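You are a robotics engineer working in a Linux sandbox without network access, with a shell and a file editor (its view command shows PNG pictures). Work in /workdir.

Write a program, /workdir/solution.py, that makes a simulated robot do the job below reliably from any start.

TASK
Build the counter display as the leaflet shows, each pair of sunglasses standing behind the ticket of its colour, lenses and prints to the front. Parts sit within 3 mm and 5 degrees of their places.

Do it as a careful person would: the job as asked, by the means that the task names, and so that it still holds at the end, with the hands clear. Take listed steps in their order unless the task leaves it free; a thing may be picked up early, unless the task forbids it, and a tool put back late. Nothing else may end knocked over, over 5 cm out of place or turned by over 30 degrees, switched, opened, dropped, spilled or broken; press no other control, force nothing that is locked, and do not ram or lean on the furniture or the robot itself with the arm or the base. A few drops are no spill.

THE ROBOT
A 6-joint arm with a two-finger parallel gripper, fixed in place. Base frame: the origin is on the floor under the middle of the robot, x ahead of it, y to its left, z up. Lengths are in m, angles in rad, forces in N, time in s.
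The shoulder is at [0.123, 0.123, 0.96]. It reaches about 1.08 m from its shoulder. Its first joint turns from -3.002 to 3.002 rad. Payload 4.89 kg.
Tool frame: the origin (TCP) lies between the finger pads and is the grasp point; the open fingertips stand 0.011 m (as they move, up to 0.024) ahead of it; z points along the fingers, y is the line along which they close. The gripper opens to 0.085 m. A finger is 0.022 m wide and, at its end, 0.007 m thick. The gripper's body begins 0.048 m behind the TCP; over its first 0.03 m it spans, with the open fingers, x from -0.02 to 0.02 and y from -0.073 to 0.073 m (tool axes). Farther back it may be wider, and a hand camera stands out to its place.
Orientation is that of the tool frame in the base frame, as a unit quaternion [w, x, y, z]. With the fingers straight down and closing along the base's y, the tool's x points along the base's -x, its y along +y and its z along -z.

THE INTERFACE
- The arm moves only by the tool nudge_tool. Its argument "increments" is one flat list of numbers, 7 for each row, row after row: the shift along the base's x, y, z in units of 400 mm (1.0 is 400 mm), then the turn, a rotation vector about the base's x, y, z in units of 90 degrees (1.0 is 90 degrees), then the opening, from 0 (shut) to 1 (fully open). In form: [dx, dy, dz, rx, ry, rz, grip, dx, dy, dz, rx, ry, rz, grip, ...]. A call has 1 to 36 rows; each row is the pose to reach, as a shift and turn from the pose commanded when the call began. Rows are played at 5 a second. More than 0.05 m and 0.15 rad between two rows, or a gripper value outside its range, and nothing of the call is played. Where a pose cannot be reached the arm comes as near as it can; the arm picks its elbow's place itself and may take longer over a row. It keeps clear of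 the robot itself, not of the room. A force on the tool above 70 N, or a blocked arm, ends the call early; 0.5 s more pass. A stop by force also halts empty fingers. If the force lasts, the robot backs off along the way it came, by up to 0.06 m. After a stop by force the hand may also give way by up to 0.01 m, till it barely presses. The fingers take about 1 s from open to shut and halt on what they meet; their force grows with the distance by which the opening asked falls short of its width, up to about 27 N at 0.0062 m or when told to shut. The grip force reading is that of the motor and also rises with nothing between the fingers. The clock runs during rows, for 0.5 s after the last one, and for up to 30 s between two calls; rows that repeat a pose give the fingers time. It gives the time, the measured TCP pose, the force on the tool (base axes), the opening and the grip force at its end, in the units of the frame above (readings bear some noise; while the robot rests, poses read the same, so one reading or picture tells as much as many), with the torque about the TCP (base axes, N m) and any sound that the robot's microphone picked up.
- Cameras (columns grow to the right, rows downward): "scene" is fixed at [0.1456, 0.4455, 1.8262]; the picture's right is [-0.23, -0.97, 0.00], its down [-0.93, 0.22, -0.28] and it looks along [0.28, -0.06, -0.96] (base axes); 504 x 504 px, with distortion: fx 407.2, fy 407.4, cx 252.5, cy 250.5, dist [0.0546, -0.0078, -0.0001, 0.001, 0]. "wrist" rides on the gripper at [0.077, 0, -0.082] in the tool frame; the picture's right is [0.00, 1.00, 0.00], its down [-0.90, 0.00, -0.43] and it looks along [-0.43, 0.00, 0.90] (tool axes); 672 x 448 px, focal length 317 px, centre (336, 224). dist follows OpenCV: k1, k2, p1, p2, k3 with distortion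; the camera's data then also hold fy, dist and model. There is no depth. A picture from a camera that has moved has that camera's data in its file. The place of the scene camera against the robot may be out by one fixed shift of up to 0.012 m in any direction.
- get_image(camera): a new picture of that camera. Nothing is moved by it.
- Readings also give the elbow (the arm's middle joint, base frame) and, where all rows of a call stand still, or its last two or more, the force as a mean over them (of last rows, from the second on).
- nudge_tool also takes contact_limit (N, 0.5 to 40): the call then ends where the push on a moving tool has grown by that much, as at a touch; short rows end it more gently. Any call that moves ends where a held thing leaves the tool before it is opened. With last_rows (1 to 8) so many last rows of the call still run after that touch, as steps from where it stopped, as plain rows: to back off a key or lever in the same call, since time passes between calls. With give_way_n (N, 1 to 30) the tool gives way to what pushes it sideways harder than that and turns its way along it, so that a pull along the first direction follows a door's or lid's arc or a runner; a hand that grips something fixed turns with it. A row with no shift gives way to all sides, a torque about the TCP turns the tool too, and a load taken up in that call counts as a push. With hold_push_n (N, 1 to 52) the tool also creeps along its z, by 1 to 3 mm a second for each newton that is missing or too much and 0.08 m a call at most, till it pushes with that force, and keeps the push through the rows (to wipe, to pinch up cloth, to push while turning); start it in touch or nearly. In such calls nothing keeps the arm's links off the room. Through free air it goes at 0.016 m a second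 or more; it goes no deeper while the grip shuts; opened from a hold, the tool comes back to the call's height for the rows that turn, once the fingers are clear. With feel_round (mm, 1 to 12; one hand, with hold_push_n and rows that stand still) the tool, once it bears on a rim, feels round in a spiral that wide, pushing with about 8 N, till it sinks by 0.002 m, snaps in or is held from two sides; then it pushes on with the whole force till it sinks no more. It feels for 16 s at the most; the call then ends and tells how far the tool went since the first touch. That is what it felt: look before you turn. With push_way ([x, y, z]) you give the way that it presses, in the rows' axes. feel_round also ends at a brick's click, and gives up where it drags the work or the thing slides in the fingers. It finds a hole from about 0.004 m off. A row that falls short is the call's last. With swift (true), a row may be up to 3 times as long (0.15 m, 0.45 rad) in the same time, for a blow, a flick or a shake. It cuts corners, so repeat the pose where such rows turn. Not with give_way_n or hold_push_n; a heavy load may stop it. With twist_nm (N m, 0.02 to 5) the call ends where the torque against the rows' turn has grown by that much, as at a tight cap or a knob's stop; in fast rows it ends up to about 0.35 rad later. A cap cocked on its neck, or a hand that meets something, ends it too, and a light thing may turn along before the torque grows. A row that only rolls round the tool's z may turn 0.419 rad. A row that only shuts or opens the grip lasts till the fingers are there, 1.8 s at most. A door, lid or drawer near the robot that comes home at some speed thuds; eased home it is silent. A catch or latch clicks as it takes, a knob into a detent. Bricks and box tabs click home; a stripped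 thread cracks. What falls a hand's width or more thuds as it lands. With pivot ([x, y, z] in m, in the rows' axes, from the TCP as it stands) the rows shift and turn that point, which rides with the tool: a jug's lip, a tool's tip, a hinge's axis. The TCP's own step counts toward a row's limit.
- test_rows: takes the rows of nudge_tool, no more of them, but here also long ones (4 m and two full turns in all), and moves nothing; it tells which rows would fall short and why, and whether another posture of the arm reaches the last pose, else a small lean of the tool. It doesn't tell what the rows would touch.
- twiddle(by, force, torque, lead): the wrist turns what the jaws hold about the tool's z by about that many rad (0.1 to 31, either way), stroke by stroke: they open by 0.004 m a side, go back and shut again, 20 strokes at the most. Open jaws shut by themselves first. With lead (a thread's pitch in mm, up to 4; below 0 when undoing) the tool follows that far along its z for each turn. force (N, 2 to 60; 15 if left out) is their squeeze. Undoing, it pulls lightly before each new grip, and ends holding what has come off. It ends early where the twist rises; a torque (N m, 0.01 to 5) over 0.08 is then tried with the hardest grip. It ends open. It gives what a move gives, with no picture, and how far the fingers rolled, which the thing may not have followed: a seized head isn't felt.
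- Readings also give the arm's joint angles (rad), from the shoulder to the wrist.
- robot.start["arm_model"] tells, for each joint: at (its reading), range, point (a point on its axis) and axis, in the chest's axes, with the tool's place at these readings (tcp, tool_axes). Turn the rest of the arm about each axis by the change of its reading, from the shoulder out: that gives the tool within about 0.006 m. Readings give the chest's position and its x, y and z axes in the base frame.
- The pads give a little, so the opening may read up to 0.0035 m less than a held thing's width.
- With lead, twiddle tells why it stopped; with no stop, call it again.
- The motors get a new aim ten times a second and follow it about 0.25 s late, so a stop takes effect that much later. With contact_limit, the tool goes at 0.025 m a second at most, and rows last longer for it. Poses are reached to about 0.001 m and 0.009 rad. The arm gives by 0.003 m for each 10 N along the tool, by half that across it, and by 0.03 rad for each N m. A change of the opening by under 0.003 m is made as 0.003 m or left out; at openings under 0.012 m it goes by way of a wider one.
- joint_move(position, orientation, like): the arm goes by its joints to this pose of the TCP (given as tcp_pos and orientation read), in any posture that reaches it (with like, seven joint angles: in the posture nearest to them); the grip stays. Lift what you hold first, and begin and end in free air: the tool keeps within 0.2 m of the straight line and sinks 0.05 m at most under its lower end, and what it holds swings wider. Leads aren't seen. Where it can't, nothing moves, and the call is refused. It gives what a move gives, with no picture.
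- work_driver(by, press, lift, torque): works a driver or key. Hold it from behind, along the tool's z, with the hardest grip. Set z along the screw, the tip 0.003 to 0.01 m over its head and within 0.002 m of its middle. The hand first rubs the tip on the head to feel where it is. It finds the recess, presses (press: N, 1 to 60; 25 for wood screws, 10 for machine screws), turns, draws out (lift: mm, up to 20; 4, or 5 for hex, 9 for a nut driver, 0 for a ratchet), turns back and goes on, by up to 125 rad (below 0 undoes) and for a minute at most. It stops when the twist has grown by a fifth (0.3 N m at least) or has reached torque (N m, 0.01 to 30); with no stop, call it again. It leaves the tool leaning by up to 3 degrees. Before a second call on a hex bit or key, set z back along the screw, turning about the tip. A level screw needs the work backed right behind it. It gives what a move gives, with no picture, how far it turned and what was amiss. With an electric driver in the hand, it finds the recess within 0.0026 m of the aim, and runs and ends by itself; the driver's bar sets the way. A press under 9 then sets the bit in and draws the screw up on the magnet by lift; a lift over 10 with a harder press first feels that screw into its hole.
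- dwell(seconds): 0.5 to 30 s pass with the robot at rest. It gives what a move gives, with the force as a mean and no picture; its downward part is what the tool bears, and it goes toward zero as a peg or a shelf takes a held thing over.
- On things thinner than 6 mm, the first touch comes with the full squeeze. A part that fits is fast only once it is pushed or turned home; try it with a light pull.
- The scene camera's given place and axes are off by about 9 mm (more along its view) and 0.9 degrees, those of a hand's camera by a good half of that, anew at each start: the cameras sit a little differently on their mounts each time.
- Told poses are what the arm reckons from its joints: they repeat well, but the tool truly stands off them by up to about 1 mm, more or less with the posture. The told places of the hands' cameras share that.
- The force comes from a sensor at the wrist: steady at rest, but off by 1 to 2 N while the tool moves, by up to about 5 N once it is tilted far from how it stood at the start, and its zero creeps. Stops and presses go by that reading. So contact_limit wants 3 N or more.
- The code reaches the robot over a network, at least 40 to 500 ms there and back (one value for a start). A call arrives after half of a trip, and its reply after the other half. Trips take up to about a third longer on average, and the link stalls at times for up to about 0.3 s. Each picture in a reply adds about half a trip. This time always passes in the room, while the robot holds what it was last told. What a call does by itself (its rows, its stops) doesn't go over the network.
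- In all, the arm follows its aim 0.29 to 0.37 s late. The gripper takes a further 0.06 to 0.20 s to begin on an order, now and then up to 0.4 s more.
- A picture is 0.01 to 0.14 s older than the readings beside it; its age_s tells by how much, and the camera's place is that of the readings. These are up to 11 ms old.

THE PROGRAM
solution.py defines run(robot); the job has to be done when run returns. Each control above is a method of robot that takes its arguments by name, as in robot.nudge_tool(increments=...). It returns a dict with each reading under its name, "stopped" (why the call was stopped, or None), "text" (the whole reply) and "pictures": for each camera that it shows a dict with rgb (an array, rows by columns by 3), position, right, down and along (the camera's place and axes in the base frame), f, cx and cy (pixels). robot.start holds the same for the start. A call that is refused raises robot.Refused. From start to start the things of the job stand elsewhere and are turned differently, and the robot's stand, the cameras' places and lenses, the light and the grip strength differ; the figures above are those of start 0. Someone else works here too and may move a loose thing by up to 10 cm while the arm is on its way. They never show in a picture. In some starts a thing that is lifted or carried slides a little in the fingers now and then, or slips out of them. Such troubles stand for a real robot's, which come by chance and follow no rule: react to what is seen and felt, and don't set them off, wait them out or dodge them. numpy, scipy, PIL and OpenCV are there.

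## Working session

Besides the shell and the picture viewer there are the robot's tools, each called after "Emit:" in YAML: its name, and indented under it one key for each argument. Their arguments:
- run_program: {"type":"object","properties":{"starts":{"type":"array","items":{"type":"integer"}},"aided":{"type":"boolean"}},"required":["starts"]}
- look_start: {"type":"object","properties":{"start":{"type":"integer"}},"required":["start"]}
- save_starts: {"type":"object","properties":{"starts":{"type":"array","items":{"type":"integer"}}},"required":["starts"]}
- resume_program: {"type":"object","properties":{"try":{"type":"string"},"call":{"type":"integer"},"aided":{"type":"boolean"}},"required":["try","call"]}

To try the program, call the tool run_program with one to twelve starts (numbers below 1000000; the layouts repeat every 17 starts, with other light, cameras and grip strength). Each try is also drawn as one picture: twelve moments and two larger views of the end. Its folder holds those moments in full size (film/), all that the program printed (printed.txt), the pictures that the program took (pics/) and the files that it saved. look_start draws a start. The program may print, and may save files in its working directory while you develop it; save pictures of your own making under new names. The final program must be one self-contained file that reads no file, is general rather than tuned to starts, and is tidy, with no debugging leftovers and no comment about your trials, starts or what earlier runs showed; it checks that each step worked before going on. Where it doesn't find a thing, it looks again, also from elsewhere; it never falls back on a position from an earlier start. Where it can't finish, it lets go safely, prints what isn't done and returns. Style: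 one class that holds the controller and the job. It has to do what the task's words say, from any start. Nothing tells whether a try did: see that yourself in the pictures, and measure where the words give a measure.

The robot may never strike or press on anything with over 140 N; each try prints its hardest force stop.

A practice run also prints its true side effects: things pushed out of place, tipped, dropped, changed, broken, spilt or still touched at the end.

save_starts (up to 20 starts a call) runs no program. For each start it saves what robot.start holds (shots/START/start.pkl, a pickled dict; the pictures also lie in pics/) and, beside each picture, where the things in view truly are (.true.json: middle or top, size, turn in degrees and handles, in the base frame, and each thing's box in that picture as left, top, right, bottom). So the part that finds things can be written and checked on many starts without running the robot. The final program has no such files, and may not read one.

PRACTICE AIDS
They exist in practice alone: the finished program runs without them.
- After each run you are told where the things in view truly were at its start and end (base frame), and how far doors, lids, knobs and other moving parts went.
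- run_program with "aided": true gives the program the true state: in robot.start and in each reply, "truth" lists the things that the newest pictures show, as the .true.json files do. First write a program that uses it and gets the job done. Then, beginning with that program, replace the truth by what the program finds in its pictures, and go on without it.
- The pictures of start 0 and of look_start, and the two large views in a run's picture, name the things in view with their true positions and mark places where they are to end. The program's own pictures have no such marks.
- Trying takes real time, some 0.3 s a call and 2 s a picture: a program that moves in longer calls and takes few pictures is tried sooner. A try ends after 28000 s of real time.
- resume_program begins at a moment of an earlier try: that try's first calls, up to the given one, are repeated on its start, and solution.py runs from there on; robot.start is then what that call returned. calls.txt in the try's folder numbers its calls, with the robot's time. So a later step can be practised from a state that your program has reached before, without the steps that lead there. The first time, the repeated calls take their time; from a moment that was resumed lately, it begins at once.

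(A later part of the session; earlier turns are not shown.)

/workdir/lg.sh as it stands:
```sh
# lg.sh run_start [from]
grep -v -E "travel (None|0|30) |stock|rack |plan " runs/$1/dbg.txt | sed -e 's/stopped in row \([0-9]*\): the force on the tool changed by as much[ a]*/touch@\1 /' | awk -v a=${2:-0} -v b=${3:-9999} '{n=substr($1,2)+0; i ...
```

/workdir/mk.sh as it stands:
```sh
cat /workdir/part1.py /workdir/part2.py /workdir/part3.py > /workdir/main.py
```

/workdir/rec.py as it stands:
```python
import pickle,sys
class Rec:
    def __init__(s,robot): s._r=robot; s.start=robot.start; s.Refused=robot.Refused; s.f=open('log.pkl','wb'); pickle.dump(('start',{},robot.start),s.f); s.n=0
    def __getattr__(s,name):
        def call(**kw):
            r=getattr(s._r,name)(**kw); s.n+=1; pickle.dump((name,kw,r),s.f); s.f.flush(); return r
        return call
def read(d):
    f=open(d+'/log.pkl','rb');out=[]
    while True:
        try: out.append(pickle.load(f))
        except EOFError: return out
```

```bash
cd /workdir && sed -n 820,1092p part3.py
```

```text
            axis = np.cross((R @ hold.G)[:3, 2], (0, 0, -1))
            U = twist(np.r_[0, 0, 0, axis * short / max(np.linalg.norm(axis), 1e-9)]) @ R
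            foot = form.P[np.argmin(form.P @ U[2, :3])]
            rest = resting(form, R)
            leaning = pose(*(apply(rest, foot) - apply(U, foot))[:2], -extent(form, U)[0, 2]) @ U
            usable = spots[self.reaches(spots @ leaning @ hold.G, 20)]
            goals = usable @ leaning
            room = np.minimum(*(gaps(*solids(usable @ T, form.boxes), *others).min(-1) for T in (leaning, rest))) - 20 * short
            tolls = (apart(goals, part.T) / 100 + angle(goals, part.T) + np.maximum(self.radius(goals) - 720, 0) / 30
                     + np.maximum(60 - room, 0) / 10)
            plans += [(cost + tolls[i] + self.approach_cost(goals[i] @ hold.G, hold.width + 7, part, [], 30), hold, goals[i])
                      for i in np.argsort(tolls)[:40] if room[i] > 10]
        return min((plan for plan in plans if np.isfinite(plan[0])), key=lambda plan: plan[0], default=None)

    def stand_up(self, part):
        """Sets a fallen part down upright, or else so that the next turn can do that, or else where there is more room.

        Sunglasses can be stood up only when they lie on their lenses.
        """
        holds = [Record(G=G, width=width, opening=width + slack, lift=30,
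                        cost=cost + toll + 4 * sum(np.allclose(G, other) for other in part.failed)
                        + self.approach_cost(part.T @ G, width + slack, part, [], 30, -6))
                 for cost, G, width in self.slant_grasps(part.form) if (part.T @ G)[2, 2] < -0.5 and abs((part.T @ G)[2, 1]) < 0.6
                 for slack, toll in ((18, 0), (9, 2))]
        grid = itertools.product(*(np.arange(a + 40, b, 40) for a, b in zip(self.bench.low, self.bench.high)))
        spots = np.array([self.bench.T @ pose(x, y, 0, k * np.pi / 4) for x, y in grid for k in range(8)])
        spots = spots[(inv(self.bench.edge) @ spots)[:, 1, 3] > 40 + part.form.size.max() * 0.7]
        if part.form is not GLASSES:
            aims = [(R, spots, (60,)) for R in (np.eye(4), ON_SIDE, inv(ON_SIDE))
                    if R[2, 2] > 0.5 or R[2, :3] @ part.T[2, :3] < 0.7]
        elif part.T[2, 1] > 0.7:
            aims = [(np.eye(4), np.array([self.bench.edge @ pose(x, 24, 0, np.pi) for x in range(-550, 551, 25)]), (91,))]
        else:
            aims = [(ON_FACE, spots, (35, 62))]
        usable = [hold for hold in holds if np.isfinite(hold.cost)]
        plan = next(filter(None, (self.plan_turn(part, R, usable, *where) for R, *where in aims)), None)
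        if usable and not plan:
            wanted = min(holds, key=lambda hold: (aims[0][0] @ hold.G)[2, 2])
            hands = spots @ raised(resting(part.form, part.T), 10) @ wanted.G
            room = self.clearance(hands, wanted.opening, [t for t in self.things if t is not part])
            roomy = self.reaches(hands, 40) & (room > 12) & (apart(spots, part.T) > 50)
            plan = self.plan_turn(part, part.T, usable, spots[roomy], (60,))
        if plan is None:
            return self.rake(part)
        cost, hold, goal = plan
        DBG("NOTE stand up", cost, goal[2, :3], (inv(self.bench.T) @ goal)[:2, 3], hold.G[:3, 2:].T)
        part.origin, part.on = part.T, None
        self.pick(part, hold)
        self.lower_onto(goal)
        self.let_go(part, goal)
        part.astray, part.sunk = True, 0

    def plan_draw(self, thing, wall, depth, opening, distance):
        """The tool's poses that hook the fingertips so deep behind a wall's top edge and draw it along its y, or None."""
        for tilt, flip in itertools.product((10, 20, 30, 40, 50, -5, -20), (1, -1)):
            hook = pose(0, -depth * max(np.tan(tilt * DEG), 0) - 4, -depth, flip * 90 * DEG)
            T = wall @ hook @ turn("y", flip * tilt * DEG) @ DOWN @ pose(11 * flip, 0, -fingertip(opening))
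            way = np.array([raised(T, 35), raised(T, 15)] + [shifted(T, wall[:3, 1] * d) for d in np.linspace(0, distance + 4, 8)])
            others = [t for t in self.things if t is not thing]
            if self.reaches(way, 3).all() and self.clearance(way, opening, others).min() > 3:
                return Record(way=way, opening=opening, shift=wall[:3, 1] * distance)
        return None

    def draw(self, thing, plan, pace=4.0, force=25):
        """Draws a thing along with the fingertips."""
        DBG("draw", plan.shift, np.degrees(np.arccos(-plan.way[0, 2, 2])))
        self.travel(plan.way[0], plan.opening)
        seen = self.fit(thing.form, thing.T, [self.picture()], (2, 2, 0.3, 0, 0, 0.02), self.around(thing),
                        middle(thing.form, thing.T))
        if not self.convincing(thing.form, seen):
            raise Setback(f"the {thing.form.name} is no longer where it was")
        way = seen.T @ inv(thing.T) @ plan.way
        self.move(way[2], 3.0, contact_limit=5)
        self.move(way[-1], pace, contact_limit=force)
        DBG("drawn", self.force, (inv(way[-1]) @ self.tool)[:3, 3])
        self.move(shifted(self.tool, -4 * plan.shift / np.linalg.norm(plan.shift)), pace)
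        self.move(self.within_reach(raised(self.tool, 45)), 8.0)
        self.shift(thing, shifted(seen.T, plan.shift))

    def set_upright(self, seat):
        """Pushes a cradle that has tipped forward back by its front, with a finger on each side of its ticket."""
        cradle = seat.part
        plan = self.plan_draw(cradle, pose(*apply(cradle.T, (0, -25.5, 22)), yaw_of(self.base.T)), 6, 60.0, 3.5)
        if plan:
            self.draw(cradle, plan, 1.0, 3)
            for other in self.seats:
                if other.part and seat in (other, *other.on):
                    other.part.T = self.base.T @ other.at

    def room_after(self, part, way):
        """The room that a part has once it is drawn that far over the table; none where it cannot get there."""
        swept = np.array([shifted(part.T, s * way) for s in np.linspace(0, 1, 20)])
        others = obstacles([t for t in self.things if t is not part], self.fixtures[2:])
        room = gaps(*solids(swept, part.form.boxes), *others).min(-1)
        end = (inv(self.bench.T) @ middle(part.form, swept[-1]))[:2, 3]
        free = room.min() > min(room[0] - 1, 5) and (end > self.bench.low + 25).all() and (end < self.bench.high).all()
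        return room[-1] if free else -np.inf

    def rake(self, part):
        """Draws a fallen part to where it lies nearer and has more room."""
        def trouble(way):
            return (max(self.radius(shifted(frame, way)) - 820, 0) / 10 + max(50 - self.room_after(part, way), 0) / 5
                    + np.linalg.norm(way) / 100)

        frame = middle(part.form, part.T)
        sides = [frame @ pose(yaw=k * np.pi / 2) for k in range(4)]
        for side, distance in sorted(itertools.product(sides, range(30, 151, 20)), key=lambda o: trouble(o[0][:3, 1] * o[1]))[:8]:
            low, high = extent(part.form, inv(side) @ part.T)
            plan = self.plan_draw(part, side @ pose(0, low[1], high[2]), min(high[2] - low[2] - 0.5, 0.75 * (high[2] - low[2]) + 1),
                                  np.clip(0.5 * (high[0] - low[0]) - 8, 2, 70), distance)
            if plan and np.isfinite(trouble(plan.shift)):
                part.astray = True
                return self.draw(part, plan)
        raise Setback(f"no way was found to stand the {part.form.name} up")

    def bring_base_within_reach(self):
        """Draws the base nearer, by less than 5 cm, where the arm cannot lift a part over its seat."""
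        origin = self.base.T
        for _ in range(3):
            spare = min(self.posture(np.array([raised(self.base.T @ seat.at @ G, seat.depth + 8) for cost, G, _ in
                                               self.grasps(seat.form) if cost < 4])).spare.max() for seat in self.seats[:4])
            distance = min(14 - 1.1 * spare, 46 - apart(origin, self.base.T))
            DBG("spare", spare)
            if spare > 8 or distance < 3:
                return
            facing = self.base.T[:2, 1] @ (self.arm.root[:2] - self.base.T[:2, 3]) > 0
            plan = self.plan_draw(self.base, self.base.T @ pose(yaw=0 if facing else np.pi) @ pose(0, -95, 22), 12, 60.0, distance)
            if plan:
                self.draw(self.base, plan)
                self.sight(self.base)

    def free_cradle(self, part, seat):
        """Draws a cradle by its recess to where it can be grasped."""
        start = part.T
        for distance, side in itertools.product(range(20, 201, 20), range(4)):
            wall = start @ pose(0, 6, 22, side * 90 * DEG) @ pose(0, 78 if side % 2 else 16.5)
            if np.isinf(self.room_after(part, wall[:3, 1] * (distance + 10))):
                continue
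            plan = self.plan_draw(part, wall, 4.5, 6.0 if side % 2 else 60.0, distance + 8)
            part.T = shifted(start, wall[:3, 1] * distance)
            grasp = plan and self.plan_grasp(part, seat)
            part.T = start
            if grasp:
                self.draw(part, plan)
                return self.sight(part)
        raise Setback("the cradle cannot be drawn to where it can be grasped")

    def choose_part(self, seat):
        """The part for a seat, such that the parts left over suit the seats left over."""
        seated = [s.part for s in self.seats]
        parts = [t for t in self.things if t.form is seat.form and t.colour == seat.colour and t not in seated]
        seats = [seat] + [s for s in self.seats if s.form is seat.form and s.colour == seat.colour and not s.part and s is not seat]
        if not parts:
            raise Setback(f"the {seat.form.name} is lost")
        if len(parts) == 1 or seat.form is not CRADLE or any(t.astray or t.on for t in parts):
            return min(parts, key=lambda t: (not t.astray and t.on is not self.base, self.radius(t.T)))
        costs = [[getattr(self.plan_grasp(part, s), "cost", 100 + 50 * (s is seat)) for part in parts] for s in seats]
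        DBG("NOTE costs", np.array(costs))
        return parts[linear_sum_assignment(costs)[1][0]]

    def fill(self, seat):
        """Brings a part of the right kind to a seat."""
        part = self.choose_part(seat)
        DBG("=====", seat.form.name, seat.colour, seat.at[:3, 3])
        DBG.state(self)
        if not part.astray and part.on is not self.base:
            self.sight(part)
        if part.astray:
            self.recover(part, seat)
        if part.on is self.base:
            if self.in_place(seat, part) and self.check(seat, part):
                return
            if part.astray:
                raise Setback(f"the {part.form.name} was not made out in its seat")
        if part.form.lettering and part.on is not self.base:
            self.read_front(part)
        if not stands(part.T):
            return self.stand_up(part)
        if part.on and part.on.form is TICKET_RACK:
            part.T = part.on.T @ part.slot
        grasp = self.plan_grasp(part, seat)
        if grasp is None and part.form is CRADLE:
            self.free_cradle(part, seat)
            grasp = self.plan_grasp(part, seat)
        if grasp is None and part.form is not MIRROR:
            grasp = self.plan_grasp(part, seat, least=-5)
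        part.origin = part.T
        if grasp is None and part.form is MIRROR:
            first = self.plan_grasp(part, Record(at=REST, on=[], depth=0))
            if first:
                self.pick(part, first)
                part.T = rest = self.base.T @ REST @ first.turn
                grasp = self.plan_grasp(part, seat, first.G[:3, 1])
                if grasp:
                    self.square_up(grasp, rest, True)
        elif grasp:
            self.pick(part, grasp)
            rest = self.base.T @ REST @ grasp.turn
            if part.form is MIRROR and self.reaches(raised(rest @ grasp.G, 45)):
                self.square_up(grasp, rest)
        if grasp is None:
            raise Setback(f"no grasp was found for the {part.form.name}")
        self.place(seat, grasp)
        if not self.check(seat, part):
            DBG("NOTE askew")
            part.failed.append(grasp.G)
            raise Setback(f"the {part.form.name} does not sit right")

    def inspect(self):
        """Looks the display over from three sides; tells whether it was in order.

        It empties the seats whose parts are out of place and carry nothing, and sets tipped cradles upright.
        """
        views = [self.look(apply(self.base.T, (0, -35, 80)), 300, self.heading + swing * DEG, pitch * DEG)
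                 for swing, pitch in ((-40, 45), (0, 5), (40, 45))]
        self.fit_base(views)
        filled = [seat for seat in self.seats if seat.part]
        for seat in filled:
            seat.trouble = None if self.sits_right(seat, seat.part, views) else f"the {seat.form.name} does not sit right"
            if seat.trouble: DBG("NOTE final", seat.form.name, seat.colour, seat.at[:2, 3])
        wrong = [seat for seat in filled if seat.trouble and not any(seat in other.on for other in filled)]
        tipped = [seat for seat in filled if seat.form is CRADLE and rotvec(inv(self.base.T) @ seat.part.T)[0] > 1.8 * DEG]
        for seat in tipped:
            with contextlib.suppress(Setback):
                self.set_upright(seat)
        for seat in wrong:
            seat.part = None
        return not wrong and not tipped

    def fill_seats(self, last_step):
        """Fills the empty seats up to that step in their order, each once its carriers are in place; tries anew after a setback."""
        while True:
            waiting = [seat for seat in self.seats if seat.step <= last_step and not seat.part and seat.tries < 8
                       and all(below.part for below in seat.on)]
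            if not waiting:
                return
            seat = waiting[0]
            seat.tries += 1
            try:
                self.fill(seat)
                seat.trouble = None if seat.part else f"the {seat.form.name} has fallen over"
            except Setback as setback:
                DBG("SETBACK", setback)
                seat.trouble = str(setback)
                if self.held:
                    self.put_away()

    def build(self):
        """Does the job, and prints what is left undone."""
        try:
            if not self.seats:
                self.take_stock()
                DBG.state(self)
            if not self.seats[0].part:
                self.bring_base_within_reach()
            for last_step in (7, 8):
                for _ in range(3):
                    self.fill_seats(last_step)
                    DBG.state(self)
                    if self.inspect():
                        break
                self.fill_seats(last_step)
        except Setback as setback:
            print(f"Stopped: {setback}.")
            if self.held:
                self.set_down_here()
        for seat in self.seats:
            if seat.trouble:
                print(f"Not done: step {seat.step}, {seat.colour + ' ' if seat.colour else ''}{seat.form.name}: {seat.trouble}.")


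def run(robot):
    DisplayBuilder(robot).build()
```

```bash
cd /workdir && sh mk.sh && cp wrapper.py solution.py && echo "{'do':'c.take_stock();DBG.state(c);c.bring_base_within_reach()','seats':[0,1,2,3]}" > resume.txt && cat resume.txt && cat sm.py
```

```text
{'do':'c.take_stock();DBG.state(c);c.bring_base_within_reach()','seats':[0,1,2,3]}
# sm.py run... : only the unusual
import sys,re,glob,numpy as np,rec
from main import pose,apply,inv,DEG
def nums(s): return [float(x) for x in re.findall(r'-?\d+\.?\d*',s)]
SEAT={'ticket':[(x,y-25.5,z+27) for x in(-85,85) for y,z in((-56,42),(16,92))],'cradle':[(x,y-6,z+11) for x in(-85,85) for y,z in((-56,42),(16,92))],'sunglasses':[(x,y,z+39.7) for x in(-85,85) for y,z in((-56,42),(16,92))],
 'upright':[(-75,74,89),(75,74,89)],'acrylic mirror':[(0,74,91)],'tall post':[(-85,16,54),(85,16,54)],'short post':[(-85,-56,29),(85,-56,29)]}
def score(d):
    L=rec.read(d);seen={};B=None
    for a,k,r in L[-14:]:
        tr=r.get('truth') or [];tr=tr['things'] if isinstance(tr,dict) else tr
        for t in tr:
            if 'display base' in t['name']: B=pose(t['centre'][0]*1000,t['centre'][1]*1000,740,t['yaw']*DEG);by=t['yaw']
        for t in tr:
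            kind=[k for k in SEAT if k in t['name']]
            if kind and B is not None:
                p=apply(inv(B),np.array(t['centre'])*1000);e=p-np.array(SEAT[kind[0]]);i=np.argmin(np.linalg.norm(e,axis=1))
                sym={'upright':180,'acrylic mirror':180,'tall post':90,'short post':90}.get(kind[0],360)
                seen[(t['name'],i if kind[0] not in('ticket','sunglasses') else 0)]=(e[i],(t['yaw']-by+sym/2)%sym-sym/2,t.get('tilt',0))
    bad=['%s %s yaw%.0f tilt%s'%(k[0],np.round(e,0),y,t) for k,(e,y,t) in seen.items() if np.linalg.norm(e)>2.6 or abs(y)>3 or t>2]
    if seen: print('  truth n=%d bad=%d'%(len(seen),len(bad)),'; '.join(bad[:3]))
if __name__=='__main__':
  for d in [d for a in sys.argv[1:] for d in sorted(glob.glob('runs/'+a+'*'))]:
    print('==',d[5:],open(d+'/printed.txt').read().strip()[:160].replace('\n',' | '));cur='';ins=[];out=[];prev=None
    def flush():
        global ins,out
        global prev
        key=(cur.split()[1:],[re.sub(r'[-#\d.]+','',o)[:14] for o in out][-1:])
        if (len(ins)>1 or out) and not (key==prev and not ins): print(' ',cur,'ins',' '.join(ins[:9]),'|',' | '.join(out)[:300])
        prev=key
        ins=[];out=[]
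    last=''
    for l in open(d+'/dbg.txt'):
        l=l.strip();w=l.split()
        if len(w)<2: continue
        if '=====' in l: flush();cur=w[0]+' '+' '.join(x for x in w[2:4] if x!='None' and x[0]!='[')
        elif w[1]=='insert': ins.append('%.0f'%nums(re.split(r'[)\]]',l)[1])[0])
        elif w[1]=='sank':
            if not 4.5<float(w[2])<8: out.append(l)
        elif 'SLID' in l: v=nums(l.split('(')[-1]);(abs(v[4])>3 or abs(v[5])>3 or abs(v[2])>1.2) and out.append('%s slid%s x%.1f z%.1f r%.0f g%.2f'%(w[0],'J' if ' J ' in l else '',v[2],v[4],v[5],v[1]))
        elif w[1]=='placed': last=l
        elif 'NOTE askew' in l or 'NOTE cradle' in l: out.append(last)
        elif w[1] in('SETBACK','moved?','draw','NOTE') and 'costs' not in l: out.append(l[:110 if 'recover' in l else 70])
        elif w[1]=='travel' and nums(l.split(None,4)[4])[0]<-2: out.append(l)
    flush();score(d)
```

Emit:
run_program:
  starts: [109,86,87,103,113,96]
  aided: true

```text
start 109: the program ran to its end; ended at 275 s after 136 calls; force stops 0; side effects: none; picture: runs/052_start109/film.png
truly, at the start (base frame, m): display base middle [0.565, 0.52, 0.751], turned -44.0 degrees; short post middle [0.708, 0.115, 0.763], turned -164.0 degrees; display cradle middle [0.203, 0.6, 0.751], turned -41.0 degrees; blue ticket middle [0.444, 0.348, 0.757], turned -39.0 degrees; blue sunglasses middle [0.765, 0.285, 0.764], turned 142.0 degrees; short post middle [0.655, 0.119, 0.763], turned -134.0 degrees; display cradle middle [0.258, 0.663, 0.751], turned -45.0 degrees; yellow ticket middle [0.397, 0.386, 0.757], turned -39.0 degrees; yellow sunglasses middle [0.872, 0.357, 0.764], turned -71.0 degrees; tall post middle [0.862, 0.13, 0.794], turned -50.0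 degrees; display cradle middle [0.343, 0.716, 0.751], turned -52.0 degrees; pink ticket middle [0.35, 0.423, 0.757], turned -39.0 degrees; pink sunglasses middle [0.582, 0.2, 0.764], turned -33.0 degrees; tall post middle [0.9, 0.163, 0.794], turned -50.0 degrees; display cradle middle [0.437, 0.878, 0.751], turned -118.0 degrees; green ticket middle [0.491, 0.311, 0.757], turned -39.0 degrees
truly, at the end (base frame, m): display base middle [0.565, 0.52, 0.751], turned -44.0 degrees; short post middle [0.708, 0.115, 0.763], turned -164.0 degrees; display cradle middle [0.203, 0.6, 0.751], turned -41.0 degrees; blue ticket middle [0.444, 0.348, 0.757], turned -39.0 degrees; blue sunglasses middle [0.765, 0.285, 0.764], turned 142.0 degrees; short post middle [0.655, 0.119, 0.763], turned -134.0 degrees; display cradle middle [0.258, 0.663, 0.751], turned -45.0 degrees; yellow sunglasses middle [0.872, 0.357, 0.764], turned -71.0 degrees; tall post middle [0.862, 0.13, 0.794], turned -50.0 degrees; display cradle middle [0.343, 0.716, 0.751], turned -52.0 degrees; pink sunglasses middle [0.582, 0.2, 0.764], turned -33.0 degrees; tall post middle [0.9, 0.163, 0.794], turned -50.0 degrees; display cradle middle [0.437, 0.878, 0.751], turned -118.0 degrees; green ticket middle [0.491, 0.311, 0.757], turned -39.0 degrees; green sunglasses middle [0.734, 0.203, 0.764], turned -61.0 degrees; grooved upright middle [0.562, 0.626, 0.829], turned -44.0 degrees

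start 86: the program ran to its end; ended at 339 s after 148 calls; force stops 0; side effects: none; picture: runs/052_start86/film.png
truly, at the start (base frame, m): display base middle [0.661, 0.541, 0.751], turned -48.0 degrees; short post middle [0.916, 0.009, 0.763], turned -103.0 degrees; display cradle middle [0.294, 0.584, 0.751], turned 142.0 degrees; blue ticket middle [0.557, 0.323, 0.757], turned -38.0 degrees; blue sunglasses middle [0.861, 0.281, 0.764], turned -44.0 degrees; short post middle [0.83, 0.162, 0.763], turned -104.0 degrees; display cradle middle [0.349, 0.692, 0.751], turned -41.0 degrees; yellow ticket middle [0.51, 0.36, 0.757], turned -38.0 degrees; yellow sunglasses middle [0.944, 0.339, 0.764], turned -15.0 degrees; tall post middle [0.897, 0.12, 0.794], turned -42.0 degrees; display cradle middle [0.462, 0.748, 0.751], turned -55.0 degrees; pink ticket middle [0.463, 0.397, 0.757], turned -38.0 degrees; pink sunglasses middle [0.677, 0.16, 0.764], turned -47.0 degrees; tall post middle [0.93, 0.157, 0.794], turned -42.0 degrees; display cradle middle [0.478, 0.928, 0.751], turned -32.0 degrees; green ticket middle [0.604, 0.286, 0.757], turned -38.0 degrees
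truly, at the end (base frame, m): display base middle [0.64, 0.522, 0.751], turned -48.0 degrees; short post middle [0.916, 0.009, 0.763], turned -103.0 degrees; display cradle middle [0.294, 0.584, 0.751], turned 142.0 degrees; blue ticket middle [0.557, 0.323, 0.757], turned -38.0 degrees; blue sunglasses middle [0.861, 0.281, 0.764], turned -44.0 degrees; short post middle [0.83, 0.162, 0.763], turned -104.0 degrees; display cradle middle [0.349, 0.692, 0.751], turned -41.0 degrees; yellow sunglasses middle [0.944, 0.339, 0.764], turned -15.0 degrees; tall post middle [0.897, 0.12, 0.794], turned -42.0 degrees; display cradle middle [0.462, 0.748, 0.751], turned -55.0 degrees; pink sunglasses middle [0.677, 0.16, 0.764], turned -47.0 degrees; tall post middle [0.93, 0.157, 0.794], turned -42.0 degrees; display cradle middle [0.478, 0.928, 0.751], turned -32.0 degrees; green ticket middle [0.604, 0.286, 0.757], turned -38.0 degrees; green sunglasses middle [0.762, 0.25, 0.764], turned -16.0 degrees; grooved upright middle [0.644, 0.627, 0.829], turned -47.0 degrees

start 87: the program ran to its end; ended at 350 s after 149 calls; force stops 0; side effects: none; picture: runs/052_start87/film.png
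truly, at the start (base frame, m): display base middle [0.573, 0.646, 0.751], turned -40.0 degrees; short post middle [0.87, 0.245, 0.763], turned -169.0 degrees; display cradle middle [0.149, 0.735, 0.751], turned -44.0 degrees; blue ticket middle [0.396, 0.455, 0.757], turned -38.0 degrees; blue sunglasses middle [0.737, 0.419, 0.764], turned -48.0 degrees; short post middle [0.823, 0.164, 0.763], turned -64.0 degrees; display cradle middle [0.26, 0.738, 0.751], turned -38.0 degrees; yellow ticket middle [0.348, 0.491, 0.757], turned -38.0 degrees; yellow sunglasses middle [0.824, 0.503, 0.764], turned -51.0 degrees; tall post middle [0.768, 0.272, 0.794], turned -44.0 degrees; display cradle middle [0.33, 0.826, 0.751], turned -63.0 degrees; pink ticket middle [0.301, 0.528, 0.757], turned -38.0 degrees; pink sunglasses middle [0.577, 0.272, 0.764], turned -75.0 degrees; tall post middle [0.803, 0.308, 0.794], turned -44.0 degrees; display cradle middle [0.428, 0.945, 0.751], turned 35.0 degrees; green ticket middle [0.443, 0.418, 0.757], turned -38.0 degrees
truly, at the end (base frame, m): display base middle [0.545, 0.613, 0.751], turned -40.0 degrees; short post middle [0.87, 0.245, 0.763], turned -169.0 degrees; display cradle middle [0.149, 0.735, 0.751], turned -44.0 degrees; blue sunglasses middle [0.737, 0.419, 0.764], turned -48.0 degrees; short post middle [0.823, 0.164, 0.763], turned -64.0 degrees; display cradle middle [0.26, 0.738, 0.751], turned -38.0 degrees; yellow sunglasses middle [0.824, 0.503, 0.764], turned -51.0 degrees; tall post middle [0.768, 0.272, 0.794], turned -44.0 degrees; display cradle middle [0.33, 0.826, 0.751], turned -63.0 degrees; pink sunglasses middle [0.577, 0.272, 0.764], turned -75.0 degrees; tall post middle [0.803, 0.308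, 0.794], turned -44.0 degrees; display cradle middle [0.428, 0.945, 0.751], turned 35.0 degrees; green sunglasses middle [0.68, 0.351, 0.764], turned -50.0 degrees; grooved upright middle [0.535, 0.719, 0.829], turned 140.0 degrees; grooved upright middle [0.65, 0.622, 0.829], turned -40.0 degrees; acrylic mirror middle [0.592, 0.671, 0.831], turned -40.0 degrees

start 103: the program ran to its end; ended at 352 s after 151 calls; force stops 0; side effects: none; picture: runs/052_start103/film.png
truly, at the start (base frame, m): display base middle [0.66, 0.542, 0.751], turned -48.0 degrees; short post middle [0.916, 0.01, 0.763], turned -103.0 degrees; display cradle middle [0.293, 0.584, 0.751], turned 142.0 degrees; blue ticket middle [0.557, 0.323, 0.757], turned -38.0 degrees; blue sunglasses middle [0.861, 0.281, 0.764], turned -44.0 degrees; short post middle [0.83, 0.162, 0.763], turned -104.0 degrees; display cradle middle [0.348, 0.692, 0.751], turned -41.0 degrees; yellow ticket middle [0.51, 0.36, 0.757], turned -38.0 degrees; yellow sunglasses middle [0.944, 0.339, 0.764], turned -15.0 degrees; tall post middle [0.897, 0.12, 0.794], turned -42.0 degrees; display cradle middle [0.462, 0.748, 0.751], turned -55.0 degrees; pink ticket middle [0.463, 0.397, 0.757], turned -38.0 degrees; pink sunglasses middle [0.677, 0.16, 0.764], turned -47.0 degrees; tall post middle [0.93, 0.158, 0.794], turned -42.0 degrees; display cradle middle [0.477, 0.929, 0.751], turned -32.0 degrees; green ticket middle [0.604, 0.286, 0.757], turned -38.0 degrees
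truly, at the end (base frame, m): display base middle [0.639, 0.522, 0.751], turned -48.0 degrees; short post middle [0.916, 0.01, 0.763], turned -103.0 degrees; display cradle middle [0.293, 0.584, 0.751], turned 142.0 degrees; blue sunglasses middle [0.861, 0.281, 0.764], turned -44.0 degrees; short post middle [0.83, 0.162, 0.763], turned -104.0 degrees; display cradle middle [0.348, 0.692, 0.751], turned -41.0 degrees; yellow sunglasses middle [0.944, 0.339, 0.764], turned -15.0 degrees; tall post middle [0.897, 0.12, 0.794], turned -42.0 degrees; display cradle middle [0.462, 0.748, 0.751], turned -55.0 degrees; pink sunglasses middle [0.677, 0.16, 0.764], turned -47.0 degrees; tall post middle [0.93, 0.158, 0.794], turned -42.0 degrees; display cradle middle [0.477, 0.929, 0.751], turned -32.0 degrees; green ticket middle [0.604, 0.286, 0.757], turned -38.0 degrees; green sunglasses middle [0.762, 0.25, 0.764], turned -16.0 degrees; grooved upright middle [0.643, 0.627, 0.829], turned -48.0 degrees; grooved upright middle [0.744, 0.516, 0.829], turned -48.0 degrees

start 113: the program ran to its end; ended at 374 s after 147 calls; force stops 0; side effects: none; picture: runs/052_start113/film.png
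truly, at the start (base frame, m): display base middle [0.532, 0.659, 0.751], turned 140.0 degrees; short post middle [0.84, 0.194, 0.763], turned -2.0 degrees; display cradle middle [0.223, 0.644, 0.751], turned -58.0 degrees; blue ticket middle [0.39, 0.454, 0.757], turned -47.0 degrees; blue sunglasses middle [0.738, 0.392, 0.764], turned -48.0 degrees; short post middle [0.883, 0.528, 0.763], turned 107.0 degrees; display cradle middle [0.238, 0.761, 0.751], turned -45.0 degrees; yellow ticket middle [0.349, 0.498, 0.757], turned -47.0 degrees; yellow sunglasses middle [0.766, 0.469, 0.764], turned 120.0 degrees; tall post middle [0.765, 0.237, 0.794], turned -43.0 degrees; display cradle middle [0.299, 0.823, 0.751], turned -45.0 degrees; pink ticket middle [0.308, 0.542, 0.757], turned -47.0 degrees; pink sunglasses middle [0.58, 0.32, 0.764], turned 127.0 degrees; tall post middle [0.8, 0.273, 0.794], turned -43.0 degrees; display cradle middle [0.389, 0.918, 0.751], turned 117.0 degrees; green ticket middle [0.431, 0.411, 0.757], turned -47.0 degrees
truly, at the end (base frame, m): display base middle [0.532, 0.659, 0.751], turned 140.0 degrees; short post middle [0.84, 0.194, 0.763], turned -2.0 degrees; display cradle middle [0.223, 0.644, 0.751], turned -58.0 degrees; blue ticket middle [0.39, 0.454, 0.757], turned -47.0 degrees; blue sunglasses middle [0.738, 0.392, 0.764], turned -48.0 degrees; short post middle [0.883, 0.528, 0.763], turned 107.0 degrees; display cradle middle [0.238, 0.761, 0.751], turned -45.0 degrees; yellow sunglasses middle [0.766, 0.469, 0.764], turned 120.0 degrees; tall post middle [0.765, 0.237, 0.794], turned -43.0 degrees; display cradle middle [0.299, 0.823, 0.751], turned -45.0 degrees; pink ticket middle [0.308, 0.542, 0.757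], turned -47.0 degrees; pink sunglasses middle [0.58, 0.32, 0.764], turned 127.0 degrees; tall post middle [0.8, 0.273, 0.794], turned -43.0 degrees; display cradle middle [0.389, 0.918, 0.751], turned 117.0 degrees; green ticket middle [0.431, 0.411, 0.757], turned -47.0 degrees; green sunglasses middle [0.675, 0.364, 0.764], turned -33.0 degrees

start 96: the program ran to its end; ended at 755 s after 301 calls; force stops 0; side effects: none; picture: runs/052_start96/film.png
truly, at the start (base frame, m): display base middle [0.532, 0.659, 0.751], turned 140.0 degrees; short post middle [0.84, 0.194, 0.763], turned -2.0 degrees; display cradle middle [0.223, 0.644, 0.751], turned -58.0 degrees; blue ticket middle [0.39, 0.454, 0.757], turned -47.0 degrees; blue sunglasses middle [0.738, 0.392, 0.764], turned -48.0 degrees; short post middle [0.883, 0.528, 0.763], turned 107.0 degrees; display cradle middle [0.238, 0.761, 0.751], turned -45.0 degrees; yellow ticket middle [0.349, 0.498, 0.757], turned -47.0 degrees; yellow sunglasses middle [0.766, 0.469, 0.764], turned 120.0 degrees; tall post middle [0.765, 0.237, 0.794], turned -43.0 degrees; display cradle middle [0.299, 0.823, 0.751], turned -45.0 degrees; pink ticket middle [0.308, 0.542, 0.757], turned -47.0 degrees; pink sunglasses middle [0.58, 0.32, 0.764], turned 127.0 degrees; tall post middle [0.8, 0.273, 0.794], turned -43.0 degrees; display cradle middle [0.389, 0.918, 0.751], turned 117.0 degrees; green ticket middle [0.431, 0.411, 0.757], turned -47.0 degrees
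truly, at the end (base frame, m): display base middle [0.532, 0.659, 0.751], turned 140.0 degrees; display cradle middle [0.223, 0.644, 0.751], turned -58.0 degrees; blue ticket middle [0.39, 0.454, 0.757], turned -47.0 degrees; blue sunglasses middle [0.738, 0.392, 0.764], turned -48.0 degrees; display cradle middle [0.238, 0.761, 0.751], turned -45.0 degrees; yellow ticket middle [0.349, 0.498, 0.757], turned -47.0 degrees; display cradle middle [0.299, 0.823, 0.751], turned -45.0 degrees; pink ticket middle [0.308, 0.542, 0.757], turned -47.0 degrees; pink sunglasses middle [0.58, 0.32, 0.764], turned 127.0 degrees; display cradle middle [0.389, 0.918, 0.751], turned 117.0 degrees; green ticket middle [0.431, 0.411, 0.757], turned -47.0 degrees; green sunglasses middle [0.675, 0.364, 0.764], turned -33.0 degrees; grooved upright middle [0.541, 0.554, 0.829], turned 140.0 degrees; grooved upright middle [0.427, 0.651, 0.829], turned -40.0 degrees; acrylic mirror middle [0.484, 0.603, 0.831], turned -40.0 degrees; header sign middle [0.573, 0.449, 0.838], turned 165.0 degrees
```

```bash
cd /workdir && python3 sm.py 052 | cut -c1-400 | head -60; grep -h "placed mirror" runs/052*/dbg.txt | cut -c1-200
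```

```text
== 052_start103 
   ins  | #35 draw [-23.4 -21.1 0.00] 10.00
  #91 mirror ins 0 | #105 NOTE square -0.20 False
  truth n=11 bad=11 short post [310. -43.  -6.] yaw34 tilt0; display cradle [-201.   82.  -42.] yaw-7 tilt0; blue ticket [   8. -113.  -52.] yaw10 tilt0
== 052_start109 
  #82 mirror ins -0 | #96 NOTE square -0.29 False
  truth n=11 bad=11 short post [ 258. -170.   -6.] yaw0 tilt0; display cradle [-211.   49.  -42.] yaw-8 tilt0; blue ticket [ -53. -126.  -52.] yaw5 tilt0
== 052_start113 
  #85 mirror ins -1 | #99 NOTE square -0.55 False
  truth n=11 bad=11 short post [-268.  -69.   -6.] yaw-33 tilt0; display cradle [199.  14. -92.] yaw175 tilt0; blue ticket [  62.  258. -102.] yaw173 tilt0
== 052_start86 
   ins  | #35 draw [-22.9 -20.5 0.00] 10.00
  #88 mirror ins -1 | #102 NOTE square 0.01 False
  truth n=11 bad=11 short post [310. -44.  -6.] yaw34 tilt0; display cradle [-202.   81.  -42.] yaw-7 tilt0; blue ticket [   7. -113.  -52.] yaw10 tilt0
== 052_start87 
   ins  | #35 draw [-29.3 -35.4 0.00] 10.00
  #89 mirror ins -1 | #103 NOTE square -0.33 False
  truth n=12 bad=12 short post [ 417. -109.   -6.] yaw-24 tilt0; display cradle [-214.  -25.  -42.] yaw2 tilt0; blue ticket [  72. -135.  -52.] yaw2 tilt0
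== 052_start96 
  #86 mirror ins -1 | #100 NOTE square -0.31 False
  #116 header ins  | #129 SETBACK the header left the fingers
  #129 header ins  | #136 NOTE recover (0.49 0.51 1103 None [48.5 51.9 -166.6] [-0.00 1.00 0.00]) (0.49 0.40 1230 None [-76.4 -48.9 | #142 NOTE recover (0.64 0.47 337 base [43.5 25.1 169.4] [0.00 -0.30 0.90]) (0.51 0.43 315 base [44.7 22.6 171. | #148 NOTE recover (0.56 0.51 1162 None [-36.6 -28.2 -169.7] [0.00 1.00 -0.
  truth n=11 bad=11 short post [-268.  -69.   -6.] yaw-33 tilt0; display cradle [199.  14. -92.] yaw175 tilt0; blue ticket [  62.  258. -102.] yaw173 tilt0
#124 placed mirror 484 (0.82 0.69 [-1.75 0.96 0.39] [0.42 -0.57 0.07]) (0.82 0.69 [-1.75 0.96 0.39] [0.42 -0.57 0.07])
#112 placed mirror 505 (0.80 0.62 [-0.42 1.63 0.29] [0.28 -0.13 -0.10]) (0.80 0.62 [-0.42 1.63 0.29] [0.28 -0.13 -0.10])
#116 placed mirror 493 (0.80 0.58 [-1.37 -0.92 0.14] [-0.05 0.02 -0.52]) (0.80 0.58 [-1.37 -0.92 0.14] [-0.05 0.02 -0.52])
#119 placed mirror 494 (0.90 0.70 [0.73 0.14 -0.59] [0.38 0.13 0.21]) (0.90 0.70 [0.73 0.14 -0.59] [0.38 0.13 0.21])
#122 placed mirror 406 (0.89 0.65 [-0.06 -0.75 -0.65] [0.07 0.17 0.13]) (0.89 0.65 [-0.06 -0.75 -0.65] [0.07 0.17 0.13])
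#116 placed mirror 287 (0.94 0.67 [0.33 0.32 -1.05] [0.07 -0.14 0.36]) (0.94 0.67 [0.33 0.32 -1.05] [0.07 -0.14 0.36])
```

```bash
cd /workdir && sh lg.sh 052_start96 116 301 | cut -c1-260 | grep -v travel | head -90
```

```text
#116 base 0.90 551 [0.09 -0.37 -0.13] -0.03
#116 placed mirror 287 (0.94 0.67 [0.33 0.32 -1.05] [0.07 -0.14 0.36]) (0.94 0.67 [0.33 0.32 -1.05] [0.07 -0.14 0.36])
#116 ===== header None [0.00 74.0 162.0]
#120 lettering header None 84.4 21.0 False
#120 grasp 6.89 [0.00 0.00 39.0] 0.00 40.0
#122 pregrasp 0.85 209 [0.31 -0.48 -0.06] [-0.00 0.00 -0.05]
#125 gripped 26.0 26.0 [0.90 0.30 0.80] [0.54 0.29 -0.16]
#126 anchor 0.99 138 [-0.01 -0.11 -0.01] 0.03
#128 held header  (0.69 0.99 [0.00 0.00 0.26] 0.07) 
#129   move stopped in row 5: the held thing left the tool; the commande [-106.2 -104.2 -52.8] gap 0.00 F [0.40 -0.30 0.60] ()
#129 SETBACK the header left the fingers
#129 ===== header None [0.00 74.0 162.0]
#136 base 0.93 1306 [0.21 -0.26 -0.18] -0.00
#136 NOTE recover (0.49 0.51 1103 None [48.5 51.9 -166.6] [-0.00 1.00 0.00]) (0.49 0.40 1230 None [-76.4 -48.9 -155.1] [-0.00 1.00 0.00]) (0.48 0.42 292 None [116.0 91.0 
#142 base 0.90 992 [-0.21 -0.05 -0.13] 0.04
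#142 NOTE recover (0.64 0.47 337 base [43.5 25.1 169.4] [0.00 -0.30 0.90]) (0.51 0.43 315 base [44.7 22.6 171.5] [-0.10 -0.40 0.90])
#148 base 0.86 1492 [0.18 0.13 -0.16] -0.07
#148 NOTE recover (0.56 0.51 1162 None [-36.6 -28.2 -169.7] [0.00 1.00 -0.00])
#154 base 0.90 749 [-0.02 0.20 0.31] 0.04
#154 NOTE recover (0.97 0.74 1086 None [27.4 28.0 -5.31] [-0.00 1.00 -0.00]) (0.97 0.69 1086 None [27.5 28.1 -5.38] [-0.00 1.00 -0.00]) (0.56 0.65 1090 None [24.1 24.3 -0
#156 lettering header None 108.9 19.5 False
#156 NOTE stand up 13.6 [-1.00 0.00 0.00] [150.2 -129.2] [[0.67 0.74 0.00] [-104.5 -21.2 18.0]]
#156 grasp 5.37 [-104.5 -21.2 18.0] 90.0 54.0
#158 pregrasp 0.92 222 [0.34 -0.17 0.03] [0.00 -0.11 -0.00]
#161 gripped 36.0 36.0 [0.30 0.20 0.20] [-0.01 -0.20 -0.17]
#162 anchor 0.95 161 [-0.06 -0.13 0.36] 0.07
#164 held header  (0.62 0.91 [0.09 0.03 -0.43] 0.01) 
#166 held header  (0.76 0.96 [-0.57 0.05 -0.16] -0.35) 
#167   move touch@20 [-0.38 -0.21 5.88] gap 36.0 F [0.20 0.60 0.80] ()
#167 rested [0.20 0.60 0.80] [-0.05 0.41 -0.14]
#169 ===== header None [0.00 74.0 162.0]
#176 NOTE recover (0.61 0.59 1084 None [0.62 1.64 0.24] [-1.00 0.00 0.00]) (0.60 0.59 1084 None [0.63 1.64 0.22] [-1.00 0.00 0.00]) (0.60 0.59 1084 None [0.63 1.64 0.22] 
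#178 lettering header None 67.5 15.5 False
#178 NOTE stand up 5.80 [1.00 -0.00 0.00] [186.2 -128.0] [[-0.83 0.00 0.56] [99.9 0.00 4.57]]
#178 grasp 1.42 [99.9 0.00 4.57] 124.0 44.0
#180 pregrasp 0.97 63 [0.04 -0.12 -0.06] [-0.27 0.00 -0.00]
#183 gripped 26.0 26.0 [-0.70 -0.10 0.70] [-0.05 0.41 -0.13]
#184 anchor 0.93 41 [-0.00 -0.10 -0.11] -0.00
#186 held header  (0.61 0.95 [-0.03 -0.02 0.40] 0.00) 
#188 held header  (0.65 0.95 [-0.03 -0.03 0.41] 0.00) 
#189   move touch@20 [0.34 -0.16 5.74] gap 26.0 F [-0.30 -0.20 -0.10] ()
#189 rested [-0.30 -0.20 -0.10] [-0.26 0.07 -0.37]
#191 ===== header None [0.00 74.0 162.0]
#198 NOTE recover (0.60 0.59 1085 None [-0.11 -0.54 0.09] [1.00 -0.00 0.00]) (0.59 0.59 1085 None [-0.07 -0.54 0.21] [-1.00 -0.00 0.00]) (0.61 0.54 1085 None [-0.12 -0.54
#200 lettering header None 64.2 15.0 True
#200 NOTE stand up 5.91 [1.00 -0.00 0.00] [186.0 -126.5] [[-0.83 0.00 0.56] [99.9 0.00 4.57]]
#200 grasp 1.42 [99.9 0.00 4.57] 124.0 44.0
#202 pregrasp 0.89 63 [0.07 -0.37 -0.32] [-0.65 0.00 -0.00]
#205 gripped 26.0 26.0 [-0.10 -0.10 1.10] [0.06 -0.01 0.42]
#206 anchor 0.83 41 [-0.00 -0.09 0.18] -0.00
#208 held header  (0.64 0.88 [0.04 -0.01 0.48] -0.00) 
#210 held header  (0.63 0.85 [0.04 0.01 0.47] -0.00) 
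#211   move touch@20 [0.53 0.03 5.48] gap 26.0 F [-0.20 0.40 0.70] ()
#211 rested [-0.20 0.40 0.70] [-0.52 0.31 -0.43]
#213 ===== header None [0.00 74.0 162.0]
#220 NOTE recover (0.64 0.60 1086 None [0.88 0.06 0.09] [-1.00 -0.00 0.00]) (0.64 0.55 1086 None [1.01 0.03 0.06] [-1.00 0.00 0.00]) (0.64 0.54 1085 None [1.06 0.02 0.08]
#222 lettering header None 66.4 16.5 False
#222 NOTE stand up 6.03 [1.00 0.00 0.00] [185.7 -125.2] [[-0.83 0.00 0.56] [99.9 0.00 4.57]]
#222 grasp 1.42 [99.9 0.00 4.57] 124.0 44.0
#224 pregrasp 0.87 63 [0.03 0.19 -0.29] [-0.57 -0.00 -0.00]
#227 gripped 26.0 26.0 [0.10 0.20 -0.20] [-0.02 -0.20 0.10]
#228 anchor 0.85 41 [0.00 0.04 0.15] -0.00
#230 held header  (0.65 0.93 [-0.00 0.01 0.00] 0.00) 
#232 held header  (0.65 0.93 [-0.01 -0.04 0.05] 0.00) 
#233   move touch@19 [0.37 -0.16 6.08] gap 26.0 F [0.30 -0.30 0.20] ()
#233 rested [0.30 -0.30 0.20] [0.08 0.03 -0.40]
#235 ===== header None [0.00 74.0 162.0]
#242 NOTE recover (0.68 0.64 1086 None [0.49 0.01 0.11] [1.00 0.00 -0.00]) (0.69 0.64 1086 None [0.49 0.00 0.10] [-1.00 -0.00 -0.00]) (0.69 0.64 1086 None [0.50 0.00 0.10
#244 lettering header None 65.1 21.0 True
#244 NOTE stand up 6.18 [1.00 0.00 -0.00] [185.4 -123.8] [[-0.83 0.00 0.56] [99.9 0.00 4.57]]
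#244 grasp 1.42 [99.9 0.00 4.57] 124.0 44.0
#246 pregrasp 0.87 63 [0.01 -0.46 -0.12] [-1.09 -0.00 0.00]
#249 gripped 26.0 26.0 [0.70 0.80 0.40] [-0.30 -0.09 0.05]
#250 anchor 0.93 43 [-0.00 -0.09 -0.19] -0.00
#252 held header  (0.63 0.85 [-0.09 -0.02 0.57] 0.00) 
#254 held header  (0.63 0.88 [-0.09 -0.05 0.61] 0.00) 
#255   move touch@20 [0.47 0.29 5.68] gap 26.0 F [-0.30 0.30 0.20] ()
#255 rested [-0.30 0.30 0.20] [-0.31 0.93 -0.47]
#257 ===== header None [0.00 74.0 162.0]
#264 NOTE recover (0.65 0.68 1086 None [1.14 1.97 0.05] [-1.00 -0.00 -0.00]) (0.65 0.67 1086 None [1.15 1.98 0.17] [1.00 0.00 -0.00]) (0.66 0.62 1086 None [1.18 1.96 0.23
#266 lettering header None 65.6 16.0 False
#266 NOTE stand up 6.32 [1.00 0.00 -0.00] [184.9 -122.6] [[-0.83 0.00 0.56] [99.9 0.00 4.57]]
#266 grasp 1.42 [99.9 0.00 4.57] 124.0 44.0
#268 pregrasp 0.89 63 [0.05 -0.25 -0.25] [-0.50 -0.00 0.00]
#271 gripped 26.0 26.0 [0.40 -0.50 0.60] [0.04 0.20 -0.11]
#272 anchor 0.90 41 [-0.00 -0.07 -0.02] -0.00
#274 held header  (0.64 0.85 [-0.03 -0.03 0.39] 0.00) 
#276 held header  (0.66 0.90 [-0.02 -0.02 0.36] 0.00) 
#277   move touch@20 [-0.07 0.33 5.24] gap 26.0 F [0.00 0.20 1.30] ()
#277 rested [0.00 0.20 1.30] [-0.76 0.29 0.17]
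```

View /workdir/runs/052_start96/film.png

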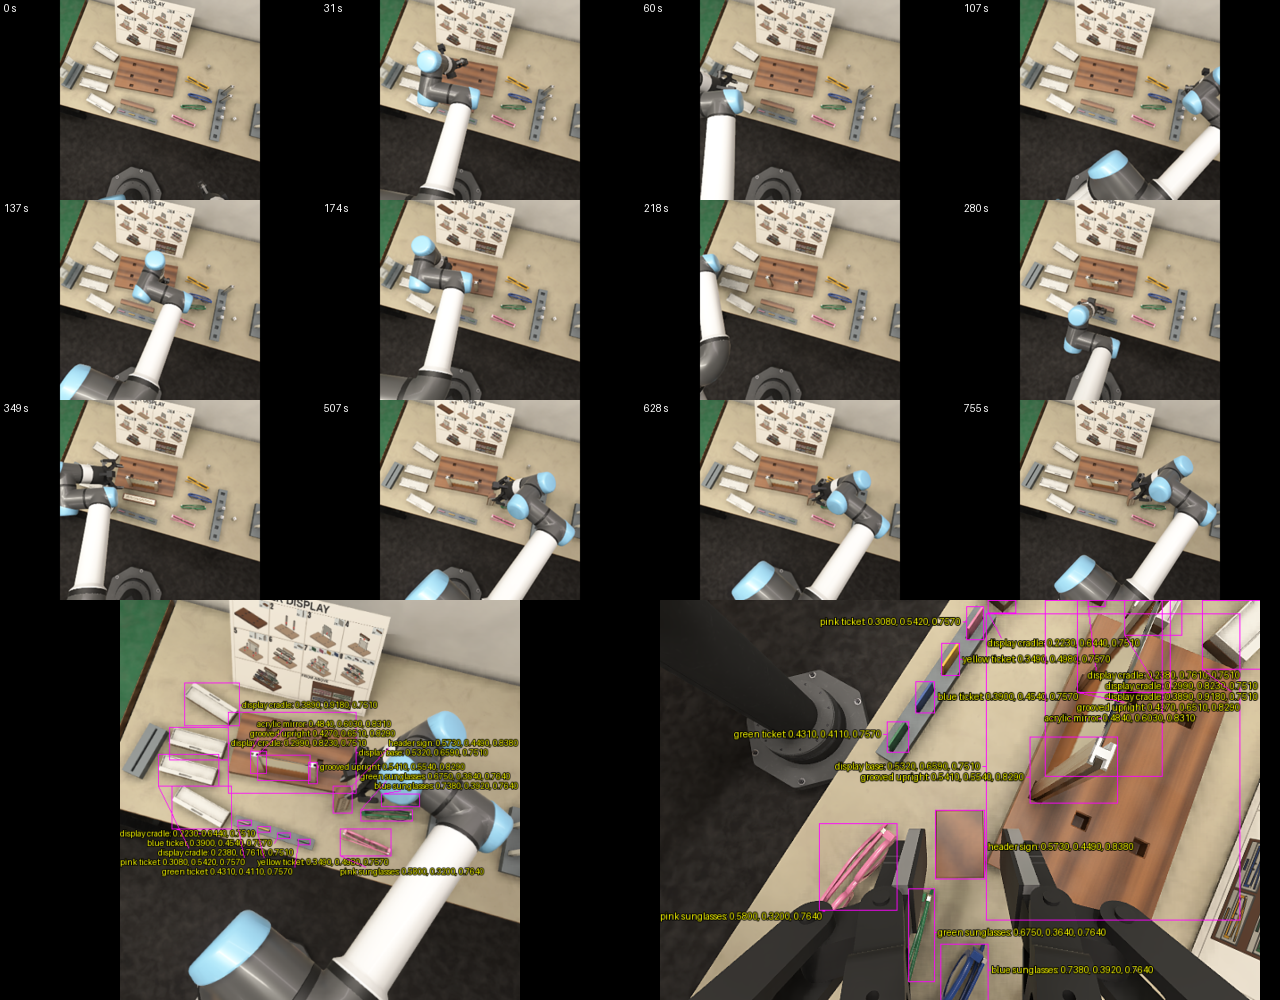

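```bash
cd /workdir && cat f1.py | head -30; ls runs/052_start96/*.pkl | head -30; cat stage.py | head -60
```

```text
import json,cv2,numpy as np,dbg,main
from main import *
from viz import overlay
from dev import stack
np.set_printoptions(suppress=True,precision=2,linewidth=200)
def ctl(state):
    c=DisplayBuilder.__new__(DisplayBuilder);vars(c).update(dbg.load(state));return c
def pic(c,path,gap):
    p=json.load(open(path+'_wrist.json'));p['rgb']=cv2.imread(path+'_wrist.png')[...,::-1]
    c.gap=gap;told=np.eye(4);told[:3,:3]=Rotation.from_matrix(np.array([p[k] for k in('right','down','along')]).T).as_matrix();told[:3,3]=np.array(p['position'])*1000
    c.tool=told@inv(MOUNT);h=c.held;c.held=None;v=c.make_view(p,True);c.held=h;v.n=int(path[-3:]);return v
if __name__=='__main__':
    c=ctl('runs/051_start109/state106.pkl');B=c.base.T
    print(B[:3,3],yaw_of(B)/DEG)
    for path in('runs/048_start109/pics/123','runs/049_start109/pics/128','runs/050_start109/pics/130'):
        v=pic(c,path,4);T=inv(B)@v.tool;print(T[:3,3],T[:3,1],T[:3,2])
    import rec
    L=rec.read('runs/051_start109')
    for n in range(92,103):
        r=L[n][2]
        if 'tcp_pos' in r:
            c.take_reading(r);T=inv(B)@c.tool;print(n,T[:3,3],T[:3,1]*100,T[:3,2],r['ft_force'],r['torque'])
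    print((inv(c.grip)))
runs/052_start96/fits.pkl
runs/052_start96/log.pkl
runs/052_start96/state.pkl
runs/052_start96/state116.pkl
runs/052_start96/state129.pkl
runs/052_start96/state169.pkl
runs/052_start96/state191.pkl
runs/052_start96/state213.pkl
runs/052_start96/state235.pkl
runs/052_start96/state257.pkl
runs/052_start96/state279.pkl
runs/052_start96/state301.pkl
runs/052_start96/state35.pkl
runs/052_start96/state61.pkl
runs/052_start96/state86.pkl
# practice only: lets chosen parts fall on their way, to test the recovery
import numpy as np,main,dbg
TRAVEL=main.DisplayBuilder.travel;HOLD=main.DisplayBuilder.take_hold
def install(c,robot,want,seed=0):
    rng=np.random.default_rng(seed);raw=robot.nudge_tool;st=dict(armed=False,done=set(),mode=None)
    def nudge(increments,**k):
        if not st['armed']: return raw(increments=increments,**k)
        mode,st['armed']=st['armed'],False
        rows=np.reshape(increments,(-1,7)).copy()
        if mode=='lift':
            n=min(len(rows)-2,int(rng.integers(4,6)));rows=np.vstack([rows[:n]]+[rows[n-1:n]]*3)
        else:
            n=int(rng.integers(2,max(3,min(len(rows)-1,12))));rows=rows[:n+3]
        rows[n:,6]=(c.held.width+10)/85
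        raw(increments=rows.ravel().tolist())
        r=dict(raw(increments=[0.0]*21));r['stopped']='stopped in row %d: the held thing left the tool (staged)'%n
        dbg.DBG('NOTE staged',mode)
        return r
    def hold(self,part,grasp):
        HOLD(self,part,grasp);st['mode']=None
        if id(part) not in st['done']:
            st['done'].add(id(part));st['mode']=want(part,rng)
            if st['mode']=='lift': st['armed']='lift'
    def trav(self,goal,opening=None):
        if c.held and st['mode']=='travel': st['armed'],st['mode']='travel',None
        return TRAVEL(self,goal,opening)
    robot.nudge_tool=nudge;main.DisplayBuilder.travel=trav;main.DisplayBuilder.take_hold=hold
```

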